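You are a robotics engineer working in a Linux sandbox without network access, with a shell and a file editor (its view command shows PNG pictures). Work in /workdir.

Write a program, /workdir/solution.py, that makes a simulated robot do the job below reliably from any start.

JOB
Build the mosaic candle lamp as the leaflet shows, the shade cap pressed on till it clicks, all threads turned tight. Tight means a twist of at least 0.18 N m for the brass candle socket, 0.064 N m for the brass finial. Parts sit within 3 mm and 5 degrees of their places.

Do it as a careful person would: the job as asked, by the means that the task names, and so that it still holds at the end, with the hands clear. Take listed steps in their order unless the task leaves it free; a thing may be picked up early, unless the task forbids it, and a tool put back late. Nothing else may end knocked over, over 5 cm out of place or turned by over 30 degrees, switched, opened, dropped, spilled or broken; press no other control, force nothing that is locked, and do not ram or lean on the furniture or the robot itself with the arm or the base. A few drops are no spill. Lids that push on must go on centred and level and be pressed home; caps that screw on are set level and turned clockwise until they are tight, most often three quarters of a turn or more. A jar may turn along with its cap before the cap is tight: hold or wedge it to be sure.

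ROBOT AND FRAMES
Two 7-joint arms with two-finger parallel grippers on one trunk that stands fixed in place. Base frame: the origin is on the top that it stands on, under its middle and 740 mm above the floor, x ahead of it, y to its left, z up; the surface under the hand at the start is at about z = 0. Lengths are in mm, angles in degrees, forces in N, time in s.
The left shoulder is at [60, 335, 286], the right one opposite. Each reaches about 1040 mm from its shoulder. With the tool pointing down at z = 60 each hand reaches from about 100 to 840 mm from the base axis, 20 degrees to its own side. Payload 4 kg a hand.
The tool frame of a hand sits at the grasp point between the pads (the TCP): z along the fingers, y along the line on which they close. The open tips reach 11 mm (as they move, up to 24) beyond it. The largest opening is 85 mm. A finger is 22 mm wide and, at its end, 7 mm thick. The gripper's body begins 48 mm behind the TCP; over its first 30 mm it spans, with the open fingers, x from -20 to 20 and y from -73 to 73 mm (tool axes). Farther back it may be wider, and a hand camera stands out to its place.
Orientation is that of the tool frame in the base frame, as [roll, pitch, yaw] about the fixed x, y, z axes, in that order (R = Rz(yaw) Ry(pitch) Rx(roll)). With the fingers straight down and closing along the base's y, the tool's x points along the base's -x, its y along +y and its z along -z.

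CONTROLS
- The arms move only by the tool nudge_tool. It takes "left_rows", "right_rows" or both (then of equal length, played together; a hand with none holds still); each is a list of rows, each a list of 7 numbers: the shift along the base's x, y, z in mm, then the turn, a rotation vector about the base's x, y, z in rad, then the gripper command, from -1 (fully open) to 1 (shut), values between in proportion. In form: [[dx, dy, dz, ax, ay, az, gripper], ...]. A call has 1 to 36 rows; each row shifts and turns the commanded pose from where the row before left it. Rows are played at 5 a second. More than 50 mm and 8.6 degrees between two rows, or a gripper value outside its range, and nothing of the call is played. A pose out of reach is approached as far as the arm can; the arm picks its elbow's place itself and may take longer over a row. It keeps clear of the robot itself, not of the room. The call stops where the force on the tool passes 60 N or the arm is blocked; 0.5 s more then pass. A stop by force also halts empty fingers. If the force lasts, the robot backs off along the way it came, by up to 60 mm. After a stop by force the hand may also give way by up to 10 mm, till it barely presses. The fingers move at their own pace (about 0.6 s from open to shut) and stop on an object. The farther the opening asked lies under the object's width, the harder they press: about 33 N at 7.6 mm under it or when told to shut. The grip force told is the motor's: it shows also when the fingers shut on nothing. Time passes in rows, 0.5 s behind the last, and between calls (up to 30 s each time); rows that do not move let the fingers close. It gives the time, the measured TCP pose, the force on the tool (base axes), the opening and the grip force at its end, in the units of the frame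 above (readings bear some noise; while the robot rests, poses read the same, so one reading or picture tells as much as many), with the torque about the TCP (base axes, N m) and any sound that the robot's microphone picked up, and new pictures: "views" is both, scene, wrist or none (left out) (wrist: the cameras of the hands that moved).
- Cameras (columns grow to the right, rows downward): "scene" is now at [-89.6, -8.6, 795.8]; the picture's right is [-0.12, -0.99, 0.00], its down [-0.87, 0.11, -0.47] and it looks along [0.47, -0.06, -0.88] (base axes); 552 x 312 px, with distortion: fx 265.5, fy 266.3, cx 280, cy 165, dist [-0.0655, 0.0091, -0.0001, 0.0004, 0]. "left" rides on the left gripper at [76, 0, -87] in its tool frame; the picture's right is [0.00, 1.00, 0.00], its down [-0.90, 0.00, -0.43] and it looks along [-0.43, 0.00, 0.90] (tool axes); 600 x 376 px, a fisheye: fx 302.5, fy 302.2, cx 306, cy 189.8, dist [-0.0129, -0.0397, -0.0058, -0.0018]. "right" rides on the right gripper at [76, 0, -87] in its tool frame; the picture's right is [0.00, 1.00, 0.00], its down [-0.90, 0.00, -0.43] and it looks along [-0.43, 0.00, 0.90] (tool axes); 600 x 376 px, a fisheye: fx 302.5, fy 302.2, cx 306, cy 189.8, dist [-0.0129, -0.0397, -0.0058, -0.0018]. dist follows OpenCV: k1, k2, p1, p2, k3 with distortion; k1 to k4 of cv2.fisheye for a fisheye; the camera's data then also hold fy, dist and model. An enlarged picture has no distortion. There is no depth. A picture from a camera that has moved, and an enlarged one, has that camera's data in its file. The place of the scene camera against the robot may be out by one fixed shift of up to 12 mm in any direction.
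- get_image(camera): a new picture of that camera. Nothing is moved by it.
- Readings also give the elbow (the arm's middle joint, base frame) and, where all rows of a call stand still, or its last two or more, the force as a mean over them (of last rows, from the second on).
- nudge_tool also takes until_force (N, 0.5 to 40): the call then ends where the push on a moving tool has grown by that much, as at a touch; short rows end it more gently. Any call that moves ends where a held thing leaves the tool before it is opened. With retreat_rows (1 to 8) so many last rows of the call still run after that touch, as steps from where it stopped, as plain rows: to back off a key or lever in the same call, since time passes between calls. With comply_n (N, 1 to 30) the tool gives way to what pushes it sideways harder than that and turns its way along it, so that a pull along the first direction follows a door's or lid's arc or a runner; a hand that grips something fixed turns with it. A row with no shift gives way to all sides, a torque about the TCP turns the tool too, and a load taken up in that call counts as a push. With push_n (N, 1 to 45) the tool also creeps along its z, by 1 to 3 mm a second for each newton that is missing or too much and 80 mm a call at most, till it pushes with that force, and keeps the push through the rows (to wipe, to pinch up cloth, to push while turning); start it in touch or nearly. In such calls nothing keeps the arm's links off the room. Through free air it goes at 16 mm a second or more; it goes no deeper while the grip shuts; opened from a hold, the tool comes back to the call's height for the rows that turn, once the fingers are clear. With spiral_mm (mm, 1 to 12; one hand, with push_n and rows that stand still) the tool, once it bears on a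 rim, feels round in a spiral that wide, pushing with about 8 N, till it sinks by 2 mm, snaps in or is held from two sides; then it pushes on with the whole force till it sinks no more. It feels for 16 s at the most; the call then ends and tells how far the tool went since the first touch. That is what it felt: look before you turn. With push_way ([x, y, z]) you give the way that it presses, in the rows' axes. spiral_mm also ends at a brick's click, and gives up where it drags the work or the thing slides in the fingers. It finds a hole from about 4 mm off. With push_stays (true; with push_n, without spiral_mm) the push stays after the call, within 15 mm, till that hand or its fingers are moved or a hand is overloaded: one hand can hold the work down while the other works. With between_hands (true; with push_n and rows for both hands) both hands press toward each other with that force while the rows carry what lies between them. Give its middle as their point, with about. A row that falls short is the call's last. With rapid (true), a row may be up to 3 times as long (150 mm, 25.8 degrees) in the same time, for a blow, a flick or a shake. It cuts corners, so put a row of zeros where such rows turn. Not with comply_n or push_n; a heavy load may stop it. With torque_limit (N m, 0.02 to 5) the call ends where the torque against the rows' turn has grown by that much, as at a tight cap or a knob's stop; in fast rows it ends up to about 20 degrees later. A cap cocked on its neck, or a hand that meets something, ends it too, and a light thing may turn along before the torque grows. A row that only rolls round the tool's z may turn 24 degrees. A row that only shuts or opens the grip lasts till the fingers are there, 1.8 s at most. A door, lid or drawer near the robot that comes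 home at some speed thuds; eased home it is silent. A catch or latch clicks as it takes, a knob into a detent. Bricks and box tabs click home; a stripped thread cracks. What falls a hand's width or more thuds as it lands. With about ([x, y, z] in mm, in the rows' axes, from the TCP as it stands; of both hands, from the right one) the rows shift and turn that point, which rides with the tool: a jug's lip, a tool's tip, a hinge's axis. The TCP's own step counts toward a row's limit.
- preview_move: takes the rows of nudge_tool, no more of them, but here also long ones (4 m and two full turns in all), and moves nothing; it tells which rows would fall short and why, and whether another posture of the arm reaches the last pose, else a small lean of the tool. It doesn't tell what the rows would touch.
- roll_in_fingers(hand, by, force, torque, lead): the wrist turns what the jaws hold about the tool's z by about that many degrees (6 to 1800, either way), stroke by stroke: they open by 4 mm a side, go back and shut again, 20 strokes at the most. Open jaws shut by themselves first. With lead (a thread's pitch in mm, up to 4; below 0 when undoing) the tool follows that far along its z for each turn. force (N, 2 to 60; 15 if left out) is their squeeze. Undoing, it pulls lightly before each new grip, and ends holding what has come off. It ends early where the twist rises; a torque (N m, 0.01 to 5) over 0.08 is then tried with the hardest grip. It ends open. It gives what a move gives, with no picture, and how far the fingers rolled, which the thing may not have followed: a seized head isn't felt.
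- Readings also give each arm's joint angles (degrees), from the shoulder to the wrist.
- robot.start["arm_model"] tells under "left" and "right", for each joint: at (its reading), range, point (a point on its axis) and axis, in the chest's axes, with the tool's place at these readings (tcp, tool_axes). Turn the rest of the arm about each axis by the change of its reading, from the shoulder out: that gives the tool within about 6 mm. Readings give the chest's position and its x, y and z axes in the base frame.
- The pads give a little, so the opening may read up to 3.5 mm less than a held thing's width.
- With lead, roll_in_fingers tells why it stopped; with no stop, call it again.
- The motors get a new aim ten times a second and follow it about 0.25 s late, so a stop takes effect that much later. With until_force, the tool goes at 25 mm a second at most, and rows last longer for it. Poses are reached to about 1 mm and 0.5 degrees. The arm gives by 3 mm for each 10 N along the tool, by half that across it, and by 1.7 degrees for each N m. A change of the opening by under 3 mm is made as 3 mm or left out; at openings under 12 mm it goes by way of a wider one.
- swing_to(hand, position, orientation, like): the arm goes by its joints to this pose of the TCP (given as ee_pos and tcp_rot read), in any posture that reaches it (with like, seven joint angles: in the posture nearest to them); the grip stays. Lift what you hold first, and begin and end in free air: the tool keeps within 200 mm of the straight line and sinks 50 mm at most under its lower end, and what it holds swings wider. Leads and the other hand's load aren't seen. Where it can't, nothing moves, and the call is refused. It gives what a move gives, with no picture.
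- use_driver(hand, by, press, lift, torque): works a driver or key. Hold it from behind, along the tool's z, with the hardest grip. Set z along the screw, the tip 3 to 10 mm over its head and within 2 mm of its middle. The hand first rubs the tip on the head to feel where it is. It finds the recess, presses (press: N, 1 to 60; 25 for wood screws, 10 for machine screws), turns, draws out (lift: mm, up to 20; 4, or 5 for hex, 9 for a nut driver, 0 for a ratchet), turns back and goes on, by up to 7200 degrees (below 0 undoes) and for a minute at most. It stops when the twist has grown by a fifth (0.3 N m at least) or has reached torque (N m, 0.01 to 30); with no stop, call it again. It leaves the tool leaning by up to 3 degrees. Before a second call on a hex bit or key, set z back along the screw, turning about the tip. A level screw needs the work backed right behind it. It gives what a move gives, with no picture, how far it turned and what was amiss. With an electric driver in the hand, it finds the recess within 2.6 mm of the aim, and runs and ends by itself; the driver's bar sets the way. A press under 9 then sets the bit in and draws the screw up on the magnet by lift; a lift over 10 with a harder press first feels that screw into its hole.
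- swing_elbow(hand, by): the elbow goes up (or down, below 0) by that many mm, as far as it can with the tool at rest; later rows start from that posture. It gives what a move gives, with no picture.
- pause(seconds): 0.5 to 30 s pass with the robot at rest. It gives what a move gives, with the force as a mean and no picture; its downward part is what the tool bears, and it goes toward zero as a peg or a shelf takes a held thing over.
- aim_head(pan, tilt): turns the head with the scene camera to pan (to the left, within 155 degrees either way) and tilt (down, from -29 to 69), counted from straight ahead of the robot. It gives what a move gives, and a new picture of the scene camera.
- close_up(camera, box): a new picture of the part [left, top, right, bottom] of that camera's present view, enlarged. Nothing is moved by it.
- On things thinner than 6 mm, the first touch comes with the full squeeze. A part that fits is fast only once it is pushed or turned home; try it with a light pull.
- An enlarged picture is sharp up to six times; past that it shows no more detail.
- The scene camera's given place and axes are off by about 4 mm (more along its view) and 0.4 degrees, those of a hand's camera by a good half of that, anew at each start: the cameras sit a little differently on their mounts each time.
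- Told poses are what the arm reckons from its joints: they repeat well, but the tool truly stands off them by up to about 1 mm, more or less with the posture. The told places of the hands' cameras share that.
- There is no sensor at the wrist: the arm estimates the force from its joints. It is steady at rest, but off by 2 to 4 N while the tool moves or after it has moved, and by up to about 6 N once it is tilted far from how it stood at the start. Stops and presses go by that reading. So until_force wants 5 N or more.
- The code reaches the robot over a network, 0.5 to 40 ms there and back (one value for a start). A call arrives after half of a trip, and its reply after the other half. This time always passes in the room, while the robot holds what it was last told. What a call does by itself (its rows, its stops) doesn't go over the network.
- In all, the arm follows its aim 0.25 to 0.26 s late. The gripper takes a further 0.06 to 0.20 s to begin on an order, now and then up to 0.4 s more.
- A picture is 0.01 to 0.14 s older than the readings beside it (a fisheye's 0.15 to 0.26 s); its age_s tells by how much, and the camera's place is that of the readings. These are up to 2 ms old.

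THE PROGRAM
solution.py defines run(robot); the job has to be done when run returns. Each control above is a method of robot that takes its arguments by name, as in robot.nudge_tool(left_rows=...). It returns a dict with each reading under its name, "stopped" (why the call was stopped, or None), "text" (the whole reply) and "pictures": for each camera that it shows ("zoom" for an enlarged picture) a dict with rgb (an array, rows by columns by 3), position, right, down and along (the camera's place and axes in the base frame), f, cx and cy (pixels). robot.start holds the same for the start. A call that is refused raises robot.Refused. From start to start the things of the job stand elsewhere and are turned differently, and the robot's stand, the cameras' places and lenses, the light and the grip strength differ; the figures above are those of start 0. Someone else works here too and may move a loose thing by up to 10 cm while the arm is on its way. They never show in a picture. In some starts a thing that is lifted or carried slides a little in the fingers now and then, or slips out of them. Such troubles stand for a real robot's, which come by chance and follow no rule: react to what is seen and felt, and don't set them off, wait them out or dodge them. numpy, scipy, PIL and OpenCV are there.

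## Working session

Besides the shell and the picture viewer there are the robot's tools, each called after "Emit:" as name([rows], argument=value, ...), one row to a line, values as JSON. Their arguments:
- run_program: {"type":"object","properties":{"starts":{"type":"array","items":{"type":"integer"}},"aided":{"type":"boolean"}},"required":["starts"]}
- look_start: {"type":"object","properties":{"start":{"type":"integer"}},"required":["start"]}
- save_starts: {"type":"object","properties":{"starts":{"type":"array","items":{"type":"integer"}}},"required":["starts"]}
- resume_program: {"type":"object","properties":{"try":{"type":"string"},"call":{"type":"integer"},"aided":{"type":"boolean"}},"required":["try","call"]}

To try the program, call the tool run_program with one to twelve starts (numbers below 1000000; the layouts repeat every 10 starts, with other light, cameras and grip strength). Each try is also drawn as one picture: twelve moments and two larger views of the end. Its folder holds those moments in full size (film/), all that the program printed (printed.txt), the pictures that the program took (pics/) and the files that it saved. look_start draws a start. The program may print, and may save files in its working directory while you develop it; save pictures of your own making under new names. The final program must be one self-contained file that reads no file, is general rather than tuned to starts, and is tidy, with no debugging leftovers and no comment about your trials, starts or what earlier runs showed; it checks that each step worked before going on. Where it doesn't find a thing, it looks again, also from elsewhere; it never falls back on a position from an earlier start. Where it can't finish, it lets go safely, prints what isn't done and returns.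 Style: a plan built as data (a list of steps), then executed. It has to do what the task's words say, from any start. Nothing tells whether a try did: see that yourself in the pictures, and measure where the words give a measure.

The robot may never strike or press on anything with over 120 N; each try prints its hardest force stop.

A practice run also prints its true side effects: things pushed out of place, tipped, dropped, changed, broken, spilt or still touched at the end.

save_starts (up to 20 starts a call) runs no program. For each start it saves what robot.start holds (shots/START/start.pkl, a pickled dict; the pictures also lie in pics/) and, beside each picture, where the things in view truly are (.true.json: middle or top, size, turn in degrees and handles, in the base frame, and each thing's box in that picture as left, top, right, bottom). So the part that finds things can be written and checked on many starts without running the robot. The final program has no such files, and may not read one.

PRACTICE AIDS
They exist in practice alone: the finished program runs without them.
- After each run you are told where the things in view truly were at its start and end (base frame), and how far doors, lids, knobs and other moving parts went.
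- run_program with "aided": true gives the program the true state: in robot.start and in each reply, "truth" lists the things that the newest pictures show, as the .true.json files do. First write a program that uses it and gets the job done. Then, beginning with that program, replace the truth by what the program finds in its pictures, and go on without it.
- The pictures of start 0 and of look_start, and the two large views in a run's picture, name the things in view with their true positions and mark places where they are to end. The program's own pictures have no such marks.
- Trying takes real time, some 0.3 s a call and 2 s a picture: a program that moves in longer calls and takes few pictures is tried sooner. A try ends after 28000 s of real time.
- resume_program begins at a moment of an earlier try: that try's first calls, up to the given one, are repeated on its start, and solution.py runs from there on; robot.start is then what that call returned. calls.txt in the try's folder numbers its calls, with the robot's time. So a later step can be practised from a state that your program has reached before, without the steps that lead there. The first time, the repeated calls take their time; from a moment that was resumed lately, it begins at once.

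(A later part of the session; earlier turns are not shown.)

```bash
cd /workdir && cat src/b_vision.py
```

```text
# ------------------------------------------------------------------ pictures

class Picture:
    """A picture with its lens and its place. `mount` corrects the told place of the camera."""

    def __init__(self, data, mount=np.eye(4), table=None):
        self.rgb = cv2.GaussianBlur(data["rgb"].astype(np.float32), (0, 0), 0.7)
        self.told = frame(data["position"], np.column_stack([data["right"], data["down"], data["along"]]))
        self.pose = self.told @ mount
        self.focal = np.array([data["f"], data.get("fy", data["f"])], float)
        self.centre = np.array([data["cx"], data["cy"]], float)
        self.size = np.array(self.rgb.shape[1::-1])
        # The lens, as a table from the angle off its axis to the distance from the picture's centre.
        self.angles = np.linspace(0, 1.2, 1200)
        k = data.get("dist", [0, 0])
        if data.get("model") == "fisheye":
            self.radii = self.angles * np.polyval([*k[::-1], 1], self.angles ** 2)
        else:
            self.radii = np.tan(self.angles) * np.polyval([k[1], k[0], 1], np.tan(self.angles) ** 2)
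        self.table = self.commonest_tint() if table is None else table

    @property
    def eye(self):
        return self.pose[:3, 3]

    def project(self, points):
        x, y, z = np.moveaxis(local(self.pose, points), -1, 0)
        off = np.hypot(x, y) + 1e-9
        radius = np.interp(np.arctan2(off, z), self.angles, self.radii, right=50) / off
        return np.stack([x * radius, y * radius], -1) * self.focal + self.centre

    def point_at(self, pixel, z):
        """Where the ray through a pixel meets that height."""
        off = (np.asarray(pixel) - self.centre) / self.focal
        angle = np.interp(np.linalg.norm(off), self.radii, self.angles)
        ray = self.pose[:3, :3] @ np.r_[unit(off) * np.sin(angle), np.cos(angle)]
        return self.eye + ray * (z - self.eye[2]) / min(ray[2], -0.05)

    def grain(self, point):
        """The size of a pixel at a point."""
        ray = unit(point - self.eye)
        steps = np.linalg.svd(ray[None])[2][1:]
        return 1 / max(np.linalg.norm(self.project(point + steps) - self.project(point), axis=1).min(), 0.05)

    def shows(self, points, margin=2):
        pixels = self.project(points)
        return ((pixels >= margin) & (pixels < self.size - margin)).all(-1)

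    def sample(self, image, points):
        pixels = self.project(points).astype(np.float32).reshape(-1, points.shape[-2], 2)
        values = cv2.remap(image, pixels, None, cv2.INTER_LINEAR, borderMode=cv2.BORDER_REPLICATE)
        return values.reshape(points.shape[:-1] + image.shape[2:])

    @cached_property
    def tint(self):
        """Red and blue against green, free of the brightness."""
        return (self.rgb[..., ::2] - self.rgb[..., 1:2]) / (self.rgb.sum(-1, keepdims=True) + 12)

    def commonest_tint(self):
        """The tint of the table: the least red one among those that fill much of the picture."""
        tints = cv2.blur(self.tint, (5, 5))[self.rgb.sum(-1) > 150]
        counts, reds, blues = np.histogram2d(*tints.T, bins=80, range=[(-0.2, 0.2)] * 2)
        counts = ndimage.gaussian_filter(counts, 1.5)
        i, j = np.argwhere((counts == ndimage.maximum_filter(counts, 5)) & (counts >= 0.3 * counts.max()))[0]
        return np.median(tints[np.linalg.norm(tints - [reds[i], blues[j]], axis=1) < 0.025], axis=0)

    @cached_property
    def foreign(self):
        """0 where the picture shows the bare table, 1 where it shows something else."""
        off = np.linalg.norm(cv2.GaussianBlur(self.tint, (0, 0), 0.6) - self.table, axis=-1)
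        level = np.maximum(0.4 * cv2.dilate(off, np.ones((5, 5))), 0.038)
        mask = np.maximum(np.clip(1.5 * off / level - 1, 0, 1), self.rgb.sum(-1) < 70).astype(np.float32)
        return ndimage.grey_closing(mask, 5)

    @cached_property
    def paper(self):
        """1 where the picture is as pale as paper."""
        pale = np.linalg.norm(self.tint - self.table - [0.055, 0.04], axis=-1) < 0.045
        bright = self.rgb.sum(-1) > 0.8 * np.median(self.rgb.sum(-1))
        return ndimage.grey_closing(np.float32(pale & bright), 5)

    @cached_property
    def features(self):
        """Two colour differences and a little of the brightness, in which edges are sought."""
        return np.dstack([self.rgb[..., ::2] - self.rgb[..., 1:2], 0.4 * self.rgb[..., 1]])

    def patches(self):
        """Whatever lies on the table with table round it: (point, radius, colour), the largest first."""
        gaps, _ = ndimage.label(self.foreign < 0.5)
        mask = np.bincount(gaps.ravel())[gaps] < 150
        depth = cv2.distanceTransform(np.uint8(mask | (gaps == 0)), cv2.DIST_L2, 5)
        peaks = np.argwhere((depth >= 2.5) & (depth == cv2.dilate(depth, np.ones((5, 5)))))
        angles = np.radians(np.arange(0, 360, 10))
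        circle, taken = np.column_stack([np.sin(angles), np.cos(angles)]), []
        for peak in sorted(peaks, key=lambda peak: -depth[tuple(peak)]):
            size = depth[tuple(peak)]
            round_ = ndimage.map_coordinates(self.foreign, (peak + circle * (1.5 * size + 3)).T, order=0, cval=1)
            if round_.mean() > 0.6 or any(np.linalg.norm(peak - other) < 1.3 * reach for other, reach in taken):
                continue
            taken.append((peak, size))
            inside = np.int32(peak + circle * size * np.array([0.3, 0.55, 0.8])[:, None, None]).reshape(-1, 2)
            tint = np.median(self.tint[tuple(np.clip(inside, 0, self.size[::-1] - 1).T)], axis=0) - self.table
            point = self.point_at(peak[::-1], 12)
            yield point, size * self.grain(point), min(TINTS, key=lambda name: np.linalg.norm(tint - TINTS[name]))


# ------------------------------------------------------------------ fitting parts to pictures

@dataclass
class Outline:
    """Points on the edges that a part shows, with their directions across the edge."""
    points: np.ndarray
    normals: np.ndarray
    outer: np.ndarray      # whether the background lies beside the point


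def outline(part, pose, eye, hiders=(), count=60):
    """The silhouette and the creases of a part, without what it or the `hiders` cover."""
    eye_here = local(pose, eye)
    away, bearing = np.hypot(*eye_here[:2]) + 1e-6, np.arctan2(eye_here[1], eye_here[0])
    spacing = 2 * np.pi * max(part.radius, 16) / count
    corners = part.corners
    sides = np.roll(corners, -1, axis=0) - corners
    faces = unit(sides[:, ::-1] * [1, -1])
    rows = []      # radius, height, bearing from the eye's, and the edge's direction (outward, round, up)
    for i, (corner, side, face) in enumerate(zip(corners, sides, faces)):
        if corner[0] == 0 and side[0] == 0:
            continue
        level = corner - [0, eye_here[2]]
        if abs(face @ level) < abs(face[0] * away):
            graze, steps = np.arccos(face @ level / (face[0] * away)), int(np.linalg.norm(side) / spacing) + 1
            rows += [(*(corner + side * (k + 0.5) / steps), sign * graze, side[0], 0, side[1])
                     for k in range(steps) for sign in (-1, 1)]
        if corner[0] > 0:
            round_ = np.linspace(0, 2 * np.pi, max(int(2 * np.pi * corner[0] / spacing), 24), endpoint=False)
            this, last = (f @ level < f[0] * away * np.cos(round_) for f in (face, faces[i - 1]))
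            sharp = face @ faces[i - 1] < 0.75 and side @ faces[i - 1] < 0
            rows += [(*corner, angle, 0, 1, 0) for angle in round_[(this != last) | (this & last & sharp)]]
    r, z, angle, outward, round_, up = np.array(rows).T
    cos, sin = np.cos(angle + bearing), np.sin(angle + bearing)
    points = np.column_stack([r * cos, r * sin, z])
    rays = unit(eye_here - points)
    normals = unit(np.cross(rays, np.column_stack([outward * cos - round_ * sin, outward * sin + round_ * cos, up])))

    path = rays[:, None] * np.arange(1, 2.5 * part.radius + part.height, 1.5 + spacing / 8)[:, None]
    visible = part.distance(points[:, None] + path).min(1) > -0.4
    points, normals, path = points[visible], normals[visible], path[visible]
    beside = [part.distance((points + side * normals)[:, None] - path + path[:, :1]).min(1) for side in (-1.2, 1.2)]
    normals *= np.where(beside[1] >= beside[0], 1, -1)[:, None]
    points, normals, outer = place(pose, points), normals @ pose[:3, :3].T, np.maximum(*beside) > 0.5
    for other, other_pose in hiders:
        path = points[:, None] + unit(eye - points)[:, None] * np.arange(1, 330, 3)[:, None]
        visible = other.distance(local(other_pose, path)).min(1) > -0.3
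        points, normals, outer = points[visible], normals[visible], outer[visible]
    return Outline(points, normals, outer)


def edge_profiles(picture, edges, span, rough=False):
    """How strong an edge is at each offset across the outline: offsets, and strengths from 0 to 1.

    With `rough`, only the borders against the table count.
    """
    step = max(picture.grain(edges.points.mean(0)) * 0.7, span / 30)
    offsets = np.arange(-int(span / step) - 10, int(span / step) + 11) * step
    across = edges.points[:, None] + edges.normals[:, None] * offsets[:, None]
    if rough:
        fall = -ndimage.gaussian_filter1d(picture.sample(picture.foreign, across), 1.3, axis=1, order=1)
        return offsets, np.clip(4 * fall, 0, 1) * (edges.outer & picture.shows(edges.points, 6))[:, None]
    values = picture.sample(picture.features, across)
    slope = np.linalg.norm(ndimage.gaussian_filter1d(values, 1.3, axis=1, order=1), axis=-1)
    slope /= ndimage.gaussian_filter1d(values[..., 2], 2, axis=1) + 12
    crest = ndimage.maximum_filter1d(slope, 9, axis=1)
    peak = slope - ndimage.grey_opening(slope, (1, 15))
    strength = (slope / (crest + 1e-9)) ** 4 * peak ** 2 / (peak ** 2 + 0.035 ** 2)
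    strength[:, :3] = strength[:, -3:] = 0
    return offsets, strength * picture.shows(edges.points, 6)[:, None]


def rigid_rates(edges, pivot):
    """How a shift (mm) and a turn (rad) about the pivot move each point across its edge."""
    return np.hstack([edges.normals, np.cross(edges.points - pivot, edges.normals)])


def nudged(pose, change, pivot):
    return shifted(turned(pose, cv2.Rodrigues(change[3:])[0], pivot), change[:3])


def pull_to_edges(sets, slack, done, reach):
    """The change of the unknowns that brings outlines onto edges.

    Each set holds offsets, strengths and rates. `slack` is how far each unknown is trusted to
    stay from its first value, and `done` how far it has already gone.
    """
    change = np.zeros(len(slack))
    for blur in np.geomspace(reach, reach / 3, 6):
        normal, pull = np.diag(1 / slack ** 2), -(done + change) / slack ** 2
        for offsets, strength, rates in sets:
            step = offsets[1] - offsets[0]
            width = max(blur, 1.5 * step)
            misses = offsets - (rates @ change)[:, None]
            weights = strength * np.exp(-0.5 * (misses / width) ** 2)
            total = weights.sum(1) + 1e-9
            trust = total / (total + 1.0) / (width + 0.3) ** 2
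            normal += rates.T @ (rates * trust[:, None])
            pull += rates.T @ (trust * (weights * misses).sum(1) / total)
        change += np.linalg.solve(normal, pull)
    return change


UPRIGHT = np.array([10, 10, 1e-3, 1e-6, 1e-6, 1e-6])     # slack of a part that stands on a known height
FALLEN = np.array([10, 10, 0.7, 0.03, 0.03, 0.5])


def refine(part, pose, pictures, slack, hiders=(), reach=2.0):
    """The nearby pose whose outline lies best on the edges in the pictures."""
    done = np.zeros(6)
    for reach in (reach, reach / 2, reach / 4, 0.4):
        pivot, sets = place(pose, UP * part.height / 2), []
        for picture in pictures:
            edges = outline(part, pose, picture.eye, hiders, 90)
            if len(edges.points):
                sets.append((*edge_profiles(picture, edges, 2.5 * reach + 0.5), rigid_rates(edges, pivot)))
        change = pull_to_edges(sets, slack, done, reach)
        pose, done = nudged(pose, change, pivot), done + change
    return pose


def agreement(part, pose, picture, hiders=()):
    """For each point of the outline, how well the picture has an edge there; and the outline."""
    edges = outline(part, pose, picture.eye, hiders, 90)
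    if len(edges.points) == 0:
        return np.zeros(0), edges
    offsets, strength = edge_profiles(picture, edges, 1.0)
    width = 0.35 + 0.5 * (offsets[1] - offsets[0])
    return (strength * np.exp(-0.5 * (offsets / width) ** 4)).max(1), edges


def grid(span, step, first=(1, 0, 0), second=(0, 1, 0)):
    ticks = np.arange(-int(span / step), int(span / step) + 1) * step
    return (ticks[:, None, None] * np.array(first) + ticks[None, :, None] * np.array(second)).reshape(-1, 3)


def standing_out(picture, edges, shifts):
    """For each shift of an outline, how well it has something inside it and the table outside."""
    if edges.outer.sum() < 8:
        return np.zeros(len(shifts))
    points, normals = edges.points[edges.outer], edges.normals[edges.outer]
    gap = max(1.0, 1.3 * picture.grain(points[0]))
    inside, outside = (picture.sample(picture.foreign, shifts[:, None] + (points + side * normals))
                       for side in (-gap - 1.2, gap))
    return (inside * (1.25 - outside) * picture.shows(shifts[:, None] + points)).mean(1) - 0.25


def scan_table(part, pose, picture, span, step, hiders=()):
    """The level shift of a pose at which it stands out best from the table: (score, pose)."""
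    shifts = grid(span, step)
    scores = standing_out(picture, outline(part, pose, picture.eye, hiders, 36), shifts)
    return scores.max(), shifted(pose, shifts[scores.argmax()])


def likeness(part, pose, pictures):
    """How well the pictures show this part, so posed, on the table. Holes, studs and wicks count extra."""
    marks = []
    for picture in pictures:
        matches, edges = agreement(part, pose, picture)
        details = matches[np.linalg.norm(local(pose, edges.points)[:, :2], axis=1) < 6]
        marks.append((matches.mean() + standing_out(picture, edges, np.zeros((1, 3)))[0]) / 2
                     + 0.2 * np.clip((details - 0.45).sum() / 20, -1, 1))
    return np.mean(marks)


def recognise(parts, pictures, point, fallen):
    """Which of the parts the pictures show near a point, and how it lies: (likeness, part, pose)."""
    eye, found = pictures[0].eye, []
    for part in parts:
        guesses = []
        for rotation in part.attitudes()[:None if fallen else 1]:
            height = place(part.on_table(rotation, point), part.middle)[2]
            pose = part.on_table(rotation, point + (eye - point) * (height - point[2]) / (eye[2] - point[2]))
            guesses.append(scan_table(part, pose, pictures[0], 7 + part.height / 8, 1.3))
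        ranked = sorted(guesses[1:], key=lambda guess: -guess[0])
        for _, pose in guesses[:1] + ranked[:12] + [guess for guess in ranked[12:] if tilt_of(guess[1]) > 179]:
            upright = tilt_of(pose) < 1
            pose = refine(part, pose, pictures, UPRIGHT if upright else FALLEN, reach=2.5)
            found.append((likeness(part, pose, pictures) + 0.02 * upright, part, pose))
    return max(found, key=lambda entry: entry[0])


def fit_near(part, pose, picture, shifts, slack, hiders=()):
    """A part against any background, within those shifts of a pose: (agreement, pose)."""
    edges = outline(part, pose, picture.eye, hiders, 50)
    if len(edges.points) < 8:
        return 0.0, pose
    gap = max(0.6, 1.5 * picture.grain(pose[:3, 3]))
    one, two = (picture.sample(picture.features, shifts[:, None] + (edges.points + side * edges.normals))
                for side in (-gap, gap))
    contrast = np.linalg.norm(one - two, axis=-1) / (one[..., 2] + two[..., 2] + 24)
    scores, tries = (contrast / (contrast + 0.12)).mean(1), [pose]
    for _ in range(3):
        best = shifts[scores.argmax()]
        tries.append(shifted(pose, best))
        scores[np.linalg.norm(shifts - best, axis=1) < 3] = 0
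    tries = [refine(part, each, [picture], slack, hiders, reach=1.2) for each in tries]
    matches = [agreement(part, each, picture, hiders)[0] for each in tries]
    return max(zip([each.sum() / max(len(each), 8) for each in matches], tries), key=lambda fit: fit[0])


def calibrate(pictures, foot):
    """From pictures of the foot taken all round it: the camera's mount, and the foot's pose."""
    slack, done = np.array([10, 10, 3, 3, 4, 0.005, 0.005, 0.005]), np.zeros(8)
    mount, start = np.eye(4), foot[:2, 3]
    for reach in (7.0, 4.0, 2.0, 1.0, 0.6, 0.4):
        sets = []
        for picture in pictures:
            picture.pose = picture.told @ mount
            edges = outline(FOOT, foot, picture.eye, count=120)
            rates = rigid_rates(edges, picture.eye)
            axes = picture.pose[:3, :3]
            sets.append((*edge_profiles(picture, edges, 2.5 * reach + 0.5, rough=reach > 1),
                         np.hstack([rates[:, :2], -rates[:, :3] @ axes, -rates[:, 3:] @ axes])))
        done += pull_to_edges(sets, slack, done, reach)
        foot = frame(np.r_[start + done[:2], 0])
        mount = frame(done[2:5], cv2.Rodrigues(done[5:])[0])
    return mount, foot
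```

```bash
cd /workdir && cat src/c_arm.py
```

```text
# ------------------------------------------------------------------ the arms

FULL_OPENING = 85.0
UPPER_ARM, FOREARM, WRIST = 421, 314, 310      # the last is the way from the wrist to the TCP
CAMERA = np.array([76.0, 0.0, -87.0])          # in the tool frame
ROLL_RANGE = 155                               # how far a hand can turn either way from its easy heading


class Trouble(Exception):
    """A step did not go as it should."""


def finger_reach(opening):
    """How far the fingertips stand out beyond the TCP."""
    return np.interp(opening, [0, 26, 50, 70, 85], [24, 23.3, 20.5, 16, 11])


def gripper_spheres(opening):
    """Spheres (x, y, z, radius) in the tool frame that cover the gripper, its camera and the wrist."""
    tip, pad, knuckle = finger_reach(opening), opening / 2 + 4, 46 + 0.15 * opening
    finger = [(7, pad, tip - 4, 4), (7, pad + 1, tip - 18, 5), (6, pad + 5, tip - 34, 8), (6, pad + 13, tip - 52, 12),
              (6, knuckle, -52, 14), (6, knuckle, -82, 14), (0, 20, -68, 20)]
    body = [(0, 0, -120, 38), (0, 0, -160, 38), (0, 0, -205, 38), (0, 0, -260, 50), (0, 0, -320, 50),
            (-40, 0, -105, 22), (81, 0, -101, 25), (54, 22, -155, 27), (54, -22, -155, 27)]
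    return np.array([(i * x, j * y, z, r) for x, y, z, r in finger for i in (-1, 1) for j in (-1, 1)] + body)


def rows_along(poses, opening):
    return [np.r_[b[:3, 3] - a[:3, 3], rotvec(b[:3, :3] @ a[:3, :3].T), 1 - 2 * opening / FULL_OPENING].tolist()
            for a, b in zip(poses, poses[1:])]


class Link:
    """The robot, with its latest readings."""

    def __init__(self, robot):
        self.robot, self.readings = robot, dict(robot.start)
        self.settled = True

    def call(self, control, **arguments):
        try:
            reply = getattr(self.robot, control)(**arguments)
        except self.robot.Refused as refusal:
            raise Trouble(f"{control} was refused: {refusal}") from None
        self.readings.update(reply)
        self.settled = control not in ("nudge_tool", "swing_to")
        return reply

    def settle(self):
        if not self.settled:
            self.call("pause", seconds=0.5)


class Hand:
    """One arm with its gripper."""

    def __init__(self, link, side):
        self.link, self.side = link, side
        self.sign = 1 if side == "left" else -1
        self.shoulder = np.array([60.0, 335.0 * self.sign, 286.0])
        self.aim, self.opening = self.pose, FULL_OPENING      # what the motors were last told
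        self.load, self.hold = None, np.eye(4)                # the part it carries, and its pose in the tool frame
        self.heard = ""

    def reading(self, name):
        return np.array(self.link.readings[f"{self.side}_{name}"], float)

    @property
    def pose(self):
        rotation = Rotation.from_euler("xyz", self.reading("tcp_rot"), degrees=True)
        return frame(self.reading("ee_pos"), rotation.as_matrix())

    @property
    def width(self):
        return float(self.reading("gripper_width"))

    @property
    def load_pose(self):
        return self.pose @ self.hold

    def is_at(self, pose, mm, degrees):
        here = self.pose
        return (np.linalg.norm(here[:3, 3] - pose[:3, 3]) < mm
                and np.linalg.norm(rotvec(here[:3, :3] @ pose[:3, :3].T)) < np.radians(degrees))

    def easy_heading(self, position):
        """The heading that puts the last joint in the middle of its range."""
        x, y = position[:2] - self.shoulder[:2]
        return np.degrees(np.arctan2(y, x)) + 165 * self.sign

    def heading(self, pose):
        """The heading of a tool pose, counted the way that the last joint can turn."""
        middle = self.easy_heading(pose[:3, 3])
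        return middle + (np.degrees(np.arctan2(-pose[0, 1], pose[1, 1])) - middle + 180) % 360 - 180

    def roll_of(self, pose):
        return self.heading(pose) - self.easy_heading(pose[:3, 3])

    def forearm(self, pose):
        """The wrist, and the elbow at its highest."""
        wrist = pose[:3, 3] - WRIST * pose[:3, 2]
        span, way = np.linalg.norm(wrist - self.shoulder), unit(wrist - self.shoulder)
        along = min((UPPER_ARM ** 2 - FOREARM ** 2 + span ** 2) / (2 * span), UPPER_ARM)
        return wrist, self.shoulder + along * way + np.sqrt(UPPER_ARM ** 2 - along ** 2) * unit(UP - way[2] * way)

    def reaches(self, pose):
        """Whether the arm gets there without stretching out, folding up or flipping its wrist."""
        wrist, elbow = self.forearm(pose)
        ahead, aside = unit(wrist - elbow), unit(np.cross(UP, wrist - self.shoulder))
        ahead, aside, under = np.array([ahead, aside, np.cross(aside, ahead)]) @ pose[:3, 2]
        return 250 < np.linalg.norm(wrist - self.shoulder) < 722 and ahead > -0.4 and under > 0.13 - 0.4 * abs(aside)

    def spheres(self, poses, opening):
        """Spheres that cover the hand and its load at each pose, and its forearm where that is low."""
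        own = gripper_spheres(opening)
        if self.load:
            own = np.vstack([own, moved_spheres(self.hold, self.load.spheres)])
        arm = np.vstack([np.linspace(*self.forearm(pose), 6) for pose in poses])
        arm = arm[arm[:, 2] < 330]
        return np.vstack([*(moved_spheres(pose, own) for pose in poses), np.c_[arm, np.full(len(arm), 50)]])

    def path(self, stations, pace):
        """Poses along straight lines through the stations, at most `pace` mm and 8 degrees apart."""
        poses = [stations[0]]
        for start, end in zip(stations, stations[1:]):
            turn = self.heading(end) - self.heading(start)
            bend = rotvec(spin(UP, -turn) @ end[:3, :3] @ start[:3, :3].T)
            shift = end[:3, 3] - start[:3, 3]
            count = int(max(np.linalg.norm(shift) / pace, np.hypot(turn, np.degrees(np.linalg.norm(bend))) / 8) + 0.99)
            poses += [frame(start[:3, 3] + t * shift, spin(UP, t * turn) @ cv2.Rodrigues(t * bend)[0] @ start[:3, :3])
                      for t in np.linspace(0, 1, count + 1)[1:]]
        return poses

    def could_pass(self, stations):
        """Asks the robot whether the arm can go through the stations."""
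        poses = self.path([self.aim, *stations], 60)
        poses = [poses[round(index)] for index in np.linspace(0, len(poses) - 1, min(len(poses), 37))]
        try:
            reply = self.link.call("preview_move", **{f"{self.side}_rows": rows_along(poses, self.opening)})
        except Trouble:
            return False
        return "every row is in reach" in reply["text"]

    def follow(self, poses, **options):
        """Plays one row for each pose, at the present opening. Returns why it was stopped, or None."""
        for first in range(0, len(poses), 36):
            chain = [self.aim, *poses[first:first + 36]]
            reply = self.link.call("nudge_tool", **{f"{self.side}_rows": rows_along(chain, self.opening)}, **options)
            self.heard += str(reply.get("heard") or "")
            self.aim = self.pose if reply["stopped"] or not self.is_at(chain[-1], 8, 4) else chain[-1]
            if self.load and self.width < self.load.width - 8:
                raise Trouble(f"the {self.load.name} slipped out of the fingers")
            if reply["stopped"]:
                return reply["stopped"]
        return None

    def move(self, *stations, pace=40.0, **options):
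        """Goes along straight lines through the stations. Returns why it was stopped, or None."""
        return self.follow(self.path([self.aim, *stations], pace)[1:] + [stations[-1]], **options)

    def go(self, *stations, pace=40.0):
        """A move through free air, which has to arrive."""
        stopped = self.move(*stations, pace=pace)
        if not stopped and not self.is_at(stations[-1], 2.5, 1.5):
            self.aim = self.pose
            stopped = self.move(stations[-1], pace=pace)
        if stopped or not self.is_at(stations[-1], 6, 4):
            raise Trouble(f"the {self.side} hand did not arrive: {stopped or 'it fell short'}")

    def approach(self, goal, pace):
        """Feels its way to the goal; a touch counts when a slow second try confirms it. Returns whether it arrived."""
        while self.move(goal, pace=pace, until_force=7):
            start = self.pose[:3, 3]
            way, left = unit(goal[:3, 3] - start), np.linalg.norm(goal[:3, 3] - start)
            if left < 1.2:
                break
            touched = self.move(shifted(goal, -way * max(left - 5, 0)), pace=1, until_force=7)
            if touched and (self.pose[:3, 3] - start) @ way < 2.5:
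                return False
        return True

    def roll(self, degrees, pitch=0.0, pace=12.0, **options):
        """Turns clockwise about the tool's axis, following a thread. Returns why it was stopped, or None."""
        centre, axis = self.aim[:3, 3], self.aim[:3, 2]
        return self.follow([shifted(turned(self.aim, spin(axis, angle), centre), axis * pitch * angle / 360)
                            for angle in np.linspace(0, degrees, int(abs(degrees) / pace) + 2)[1:]], **options)

    def grip(self, opening):
        self.opening = float(np.clip(opening, 0, FULL_OPENING))
        self.follow([self.aim])

    def close_on(self, part):
        self.grip(0)
        if abs(self.width - part.width) > 3.5:
            raise Trouble(f"the {self.side} hand shut to {self.width:.0f} mm, not on the {part.name}")

    def swing(self, position, heading, lean, like):
        self.link.call("swing_to", hand=self.side, position=[float(v) for v in position],
                       orientation=[180.0, float(lean), float(heading % 360 - 180)], like=like)
        self.aim = self.pose
        if not self.is_at(tool_pose(position, heading, lean), 10, 5):
            raise Trouble(f"the {self.side} arm did not swing round")


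# ------------------------------------------------------------------ the workplace

POSTS = [((0, 0), 48, 900), ((60, 335), 55, 380), ((60, -335), 55, 330)]    # the mast and the arms' bases


class World:
    """Where things were last seen, and how much room they leave."""

    CELL = 5
    CELLS = np.dstack([*np.mgrid[-300:1000:CELL, -900:600:CELL], np.zeros((260, 300))])

    def __init__(self):
        self.poses = {}
        self.marks = {}          # how well each part was recognised
        self.last_seen = {}
        self.lamp = []           # the foot and the parts that sit on it
        self.leaflet = None
        self.bare = np.zeros(self.CELLS.shape[:2], bool)      # where the bare table has been seen

    def note(self, part, pose, mark=1.0):
        self.poses[part], self.marks[part], self.last_seen[part] = pose, mark, place(pose, part.middle)

    def forget(self, part):
        self.poses.pop(part, None)
        self.marks.pop(part, None)
        self.lamp = [other for other in self.lamp if other is not part]

    def add_to_lamp(self, part):
        self.note(part, at_height(self.poses[part.onto], part.seat + part.proud))
        self.lamp.append(part)

    def note_table(self, picture):
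        steep = np.linalg.norm(self.CELLS - picture.eye, axis=-1) < 1.7 * picture.eye[2]
        self.bare |= steep & picture.shows(self.CELLS) & (picture.sample(picture.foreign, self.CELLS) < 0.5)

    def fit_leaflet(self, pictures):
        """Stands the leaflet wherever paper borders on the table, and keeps the pose that fits best."""
        paper = np.any([each.sample(each.paper, self.CELLS) * each.shows(self.CELLS) > 0.5 for each in pictures], 0)
        edge = self.CELLS[paper & ~self.bare & ndimage.binary_dilation(self.bare) & (self.CELLS[..., 0] > 0)]
        half, slope = LEAFLET_WIDTH / 2, LEAFLET_RAKE / LEAFLET_HEIGHT
        along = np.linspace(7 - half, half - 7, 7)
        pattern = np.array([(-z * slope, y, z, 1) for z in (6, 50, 110, 180) for y in along]
                           + [(-z * slope, y, z, -1) for z in (6, 50, 110, 180) for y in (-half - 7, half + 7)]
                           + [(x, y, 0, -1) for x in (7, 40) for y in along])
        best = 0.3 * len(pictures) * (pattern[:, 3] > 0).sum()
        for yaw in range(0, 360 if len(edge) else 0, 2):
            points = edge[:, None] + pattern[:, :3] @ spin(UP, yaw).T
            scores = sum((each.sample(each.paper, points) * each.shows(points)) @ pattern[:, 3] for each in pictures)
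            if scores.max() > best:
                best, self.leaflet = scores.max(), frame(edge[scores.argmax()], spin(UP, yaw))

    def open_places(self, part):
        """Places on the table, with the room that the part would have at each."""
        table = self.bare.copy()
        for other, pose in self.poses.items():
            table |= np.linalg.norm((self.CELLS - pose[:3, 3])[..., :2], axis=-1) < other.radius + other.height / 3
        inland = ndimage.distance_transform_edt(ndimage.binary_closing(table, iterations=3))[::6, ::6] * self.CELL
        points = self.CELLS[::6, ::6][inland > 60]
        return points, np.minimum(self.gaps(points + UP * 10, [part]), inland[inland > 60])

    def gaps(self, points, without=()):
        """How far each point is from the nearest thing."""
        gaps = [part.distance(local(pose, points)) for part, pose in self.poses.items() if part not in without]
        gaps += [np.maximum(np.linalg.norm(points[:, :2] - foot, axis=1) - radius, points[:, 2] - top)
                 for foot, radius, top in POSTS]
        if self.leaflet is not None:
            x, y, z = local(self.leaflet, points).T
            face = (x * LEAFLET_HEIGHT + z * LEAFLET_RAKE) / np.hypot(LEAFLET_HEIGHT, LEAFLET_RAKE)
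            gaps.append(np.max([face, -x - LEAFLET_DEPTH, abs(y) - LEAFLET_WIDTH / 2, z - LEAFLET_HEIGHT], axis=0))
        return np.min(gaps, axis=0)

    def clearance(self, spheres, without=()):
        return (self.gaps(spheres[:, :3], without) - spheres[:, 3]).min()

    def sight_gap(self, eye, point, without=()):
        """How near the line of sight comes to anything."""
        return self.gaps(np.linspace(point, eye, 120), without).min()


# ------------------------------------------------------------------ choosing poses and routes

SPARE = 20               # room kept on the way, and the opening beyond a part's width
LEANS = np.arange(-70, 56, 5)
CROSSROADS = np.array([430.0, -100.0, 0.0])


class Planner:
    """Chooses poses and routes for a hand that keep clear of everything."""

    def __init__(self, hand, world):
        self.hand, self.world = hand, world

    def room(self, poses, opening, without=()):
        return self.world.clearance(self.hand.spheres(poses, opening), without)

    def shaft(self, tool, opening, without=()):
        """The room for coming straight down to a tool pose."""
        if not (self.hand.reaches(tool) and self.hand.reaches(shifted(tool, UP * 40))):
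            return -np.inf
        return self.room([shifted(tool, UP * z) for z in range(0, 100, 12)], opening, without)

    def raised(self, pose, height):
        """The pose lifted towards that height, as far as the arm reaches."""
        steps = (at_height(pose, z) for z in np.arange(height, pose[2, 3], -10))
        return next((step for step in steps if self.hand.reaches(step)), pose)

    def route(self, start, end, opening):
        """Stations that lead from above `start` to above `end`: the lowest way with room to spare."""
        best = (-5, None)
        crossroads = tool_pose(CROSSROADS, self.hand.easy_heading(CROSSROADS))
        for direct, height in product((True, False), np.arange(min(start[2, 3], end[2, 3]), 480, 25)):
            stations = [self.raised(start, height), self.raised(end, height)]
            if not direct:
                stations.insert(1, at_height(crossroads, max(height, 300)))
            poses = self.hand.path(stations, 12)
            if all(self.hand.reaches(pose) for pose in poses[3:-3]):
                spheres = self.hand.spheres(poses, opening)
                room = min(self.world.clearance(spheres), headroom(spheres))
                if room > SPARE:
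                    return stations
                best = max(best, (room, stations), key=lambda entry: entry[0])
        if best[1] is None:
            raise Trouble("there is no free way for the hand")
        return best[1]

    def viewpoint(self, part, point, distance, unlike=None):
        """A tool pose that points at a part from about that distance, if possible with another heading."""
        easy, best = self.hand.easy_heading(point), (-np.inf, None)
        for farther, lean, roll in product((0, 70, 140), (0, -25, 20, -45), range(-120, 121, 30)):
            tool = tool_pose(point, easy + roll, lean)
            tool = shifted(tool, -(distance + farther) * tool[:3, 2])
            if self.hand.reaches(tool):
                score = (3 * min(self.room([tool], FULL_OPENING), SPARE + 5)
                         + min(self.world.sight_gap(place(tool, CAMERA), point, [part]), part.radius + 10)
                         - 0.05 * farther - 0.2 * abs(lean) - 0.03 * abs(roll))
                if unlike is not None:
                    score += 20 * abs(np.sin(np.radians(easy + roll - unlike)))
                best = max(best, (score, tool), key=lambda entry: entry[0])
        if best[1] is None:
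            raise Trouble(f"the {part.name} is out of reach")
        return best[1]

    def upright_grasp(self, part):
        """The tool pose that takes a standing part from straight above, or None if there is none."""
        pose, best = self.world.poses[part], (-np.inf, None)
        point = place(pose, UP * part.grasp)
        for roll in range(-130, 131, 10) if tilt_of(pose) < 6 else ():
            tool = tool_pose(point, self.hand.easy_heading(point) + roll)
            room = self.shaft(tool, part.width + SPARE, [part])
            if room > 2:
                best = max(best, (min(room, SPARE + 5) - 0.05 * abs(roll), tool), key=lambda entry: entry[0])
        return best[1]

    def slanted_grasps(self, part):
        """Tool poses that take a part by its waist, however it lies: (lean, tool)."""
        pose, closed, tip = self.world.poses[part], gripper_spheres(part.width), finger_reach(part.width)
        waist, way = place(pose, UP * part.waist), np.degrees(np.arctan2(pose[1, 2], pose[0, 2]))
        for turn, lean, depth in product(range(0, 360, 180 if 10 < tilt_of(pose) < 170 else 20), LEANS, (11, 5)):
            tool = tool_pose(waist, way + turn, lean)
            tool = shifted(tool, (depth - tip) * tool[:3, 2])
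            tool = shifted(tool, UP * max(3 - headroom(moved_spheres(tool, closed)), 0))
            across, _, deep = local(tool, waist)
            touching = part.distance(local(pose, place(tool, closed[:, :3]))) - closed[:, 3]
            if abs(across) < 8 and deep < tip - 3 and touching.min() > -2 and abs(self.hand.roll_of(tool)) < 150:
                yield lean, tool

    def landing(self, part, hold, lean, places):
        """A tool pose with that lean that sets a held part down on one of the places, or None."""
        for spot, roll in product(places, (90, -90, 60, -60, 120, -120)):
            rotation = (tool_pose(spot, self.hand.easy_heading(spot) + roll, lean) @ hold)[:3, :3]
            tool = part.on_table(rotation, spot) @ np.linalg.inv(hold)
            fall = max(3 - headroom(moved_spheres(tool, gripper_spheres(part.width))), 0)
            if fall > 14:
                return None
            if self.shaft(shifted(tool, UP * fall), part.width + SPARE, [part]) > 8:
                return shifted(tool, UP * fall)
        return None

    def places_for(self, part, point):
        """Roomy places at a handy distance from the arm, near that point but not on it; the best first."""
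        places, room = self.world.open_places(part)
        out = np.linalg.norm((places - self.hand.shoulder)[:, :2], axis=1)
        way = np.linalg.norm((places - point)[:, :2], axis=1)
        score = np.minimum(room, 130) - 0.5 * np.maximum(abs(out - 490) - 70, 0) - 0.05 * way - 100 * (way < 35)
        return places[np.argsort(-score)][np.sort(-score) < -part.radius][:25]

    def regrasps(self, part):
        """Pairs of tool poses, to take a part and to set it down again, the most useful first.

        Best is to stand it up. One that is upside down is laid on its side first, and one that
        can't be turned where it lies is moved to a better place.
        """
        pose, options = self.world.poses[part], []
        for lean, tool in self.slanted_grasps(part):
            room = self.shaft(tool, part.width + SPARE)
            hold = np.linalg.inv(tool) @ pose
            for new_lean in LEANS if room > 2 else ():
                tilt = tilt_of(tool_pose(CROSSROADS, 0, new_lean) @ hold)
                effort = ((lean + 10) ** 2 + (new_lean + 10) ** 2) / 200 - min(room, 10)
                if tilt < max(part.footing - 15, 5):
                    options.append((effort + 50 * tilt / part.footing, tool, hold, new_lean))
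                elif tilt_of(pose) > 115 and 75 < tilt < 92:
                    options.append((effort + 200, tool, hold, new_lean))
                elif new_lean == lean:
                    options.append((effort + 400, tool, hold, new_lean))
        places = self.places_for(part, pose[:3, 3])
        for _, tool, hold, lean in sorted(options, key=lambda option: option[0]):
            landing = self.landing(part, hold, lean, places)
            if landing is not None:
                yield tool, landing
```

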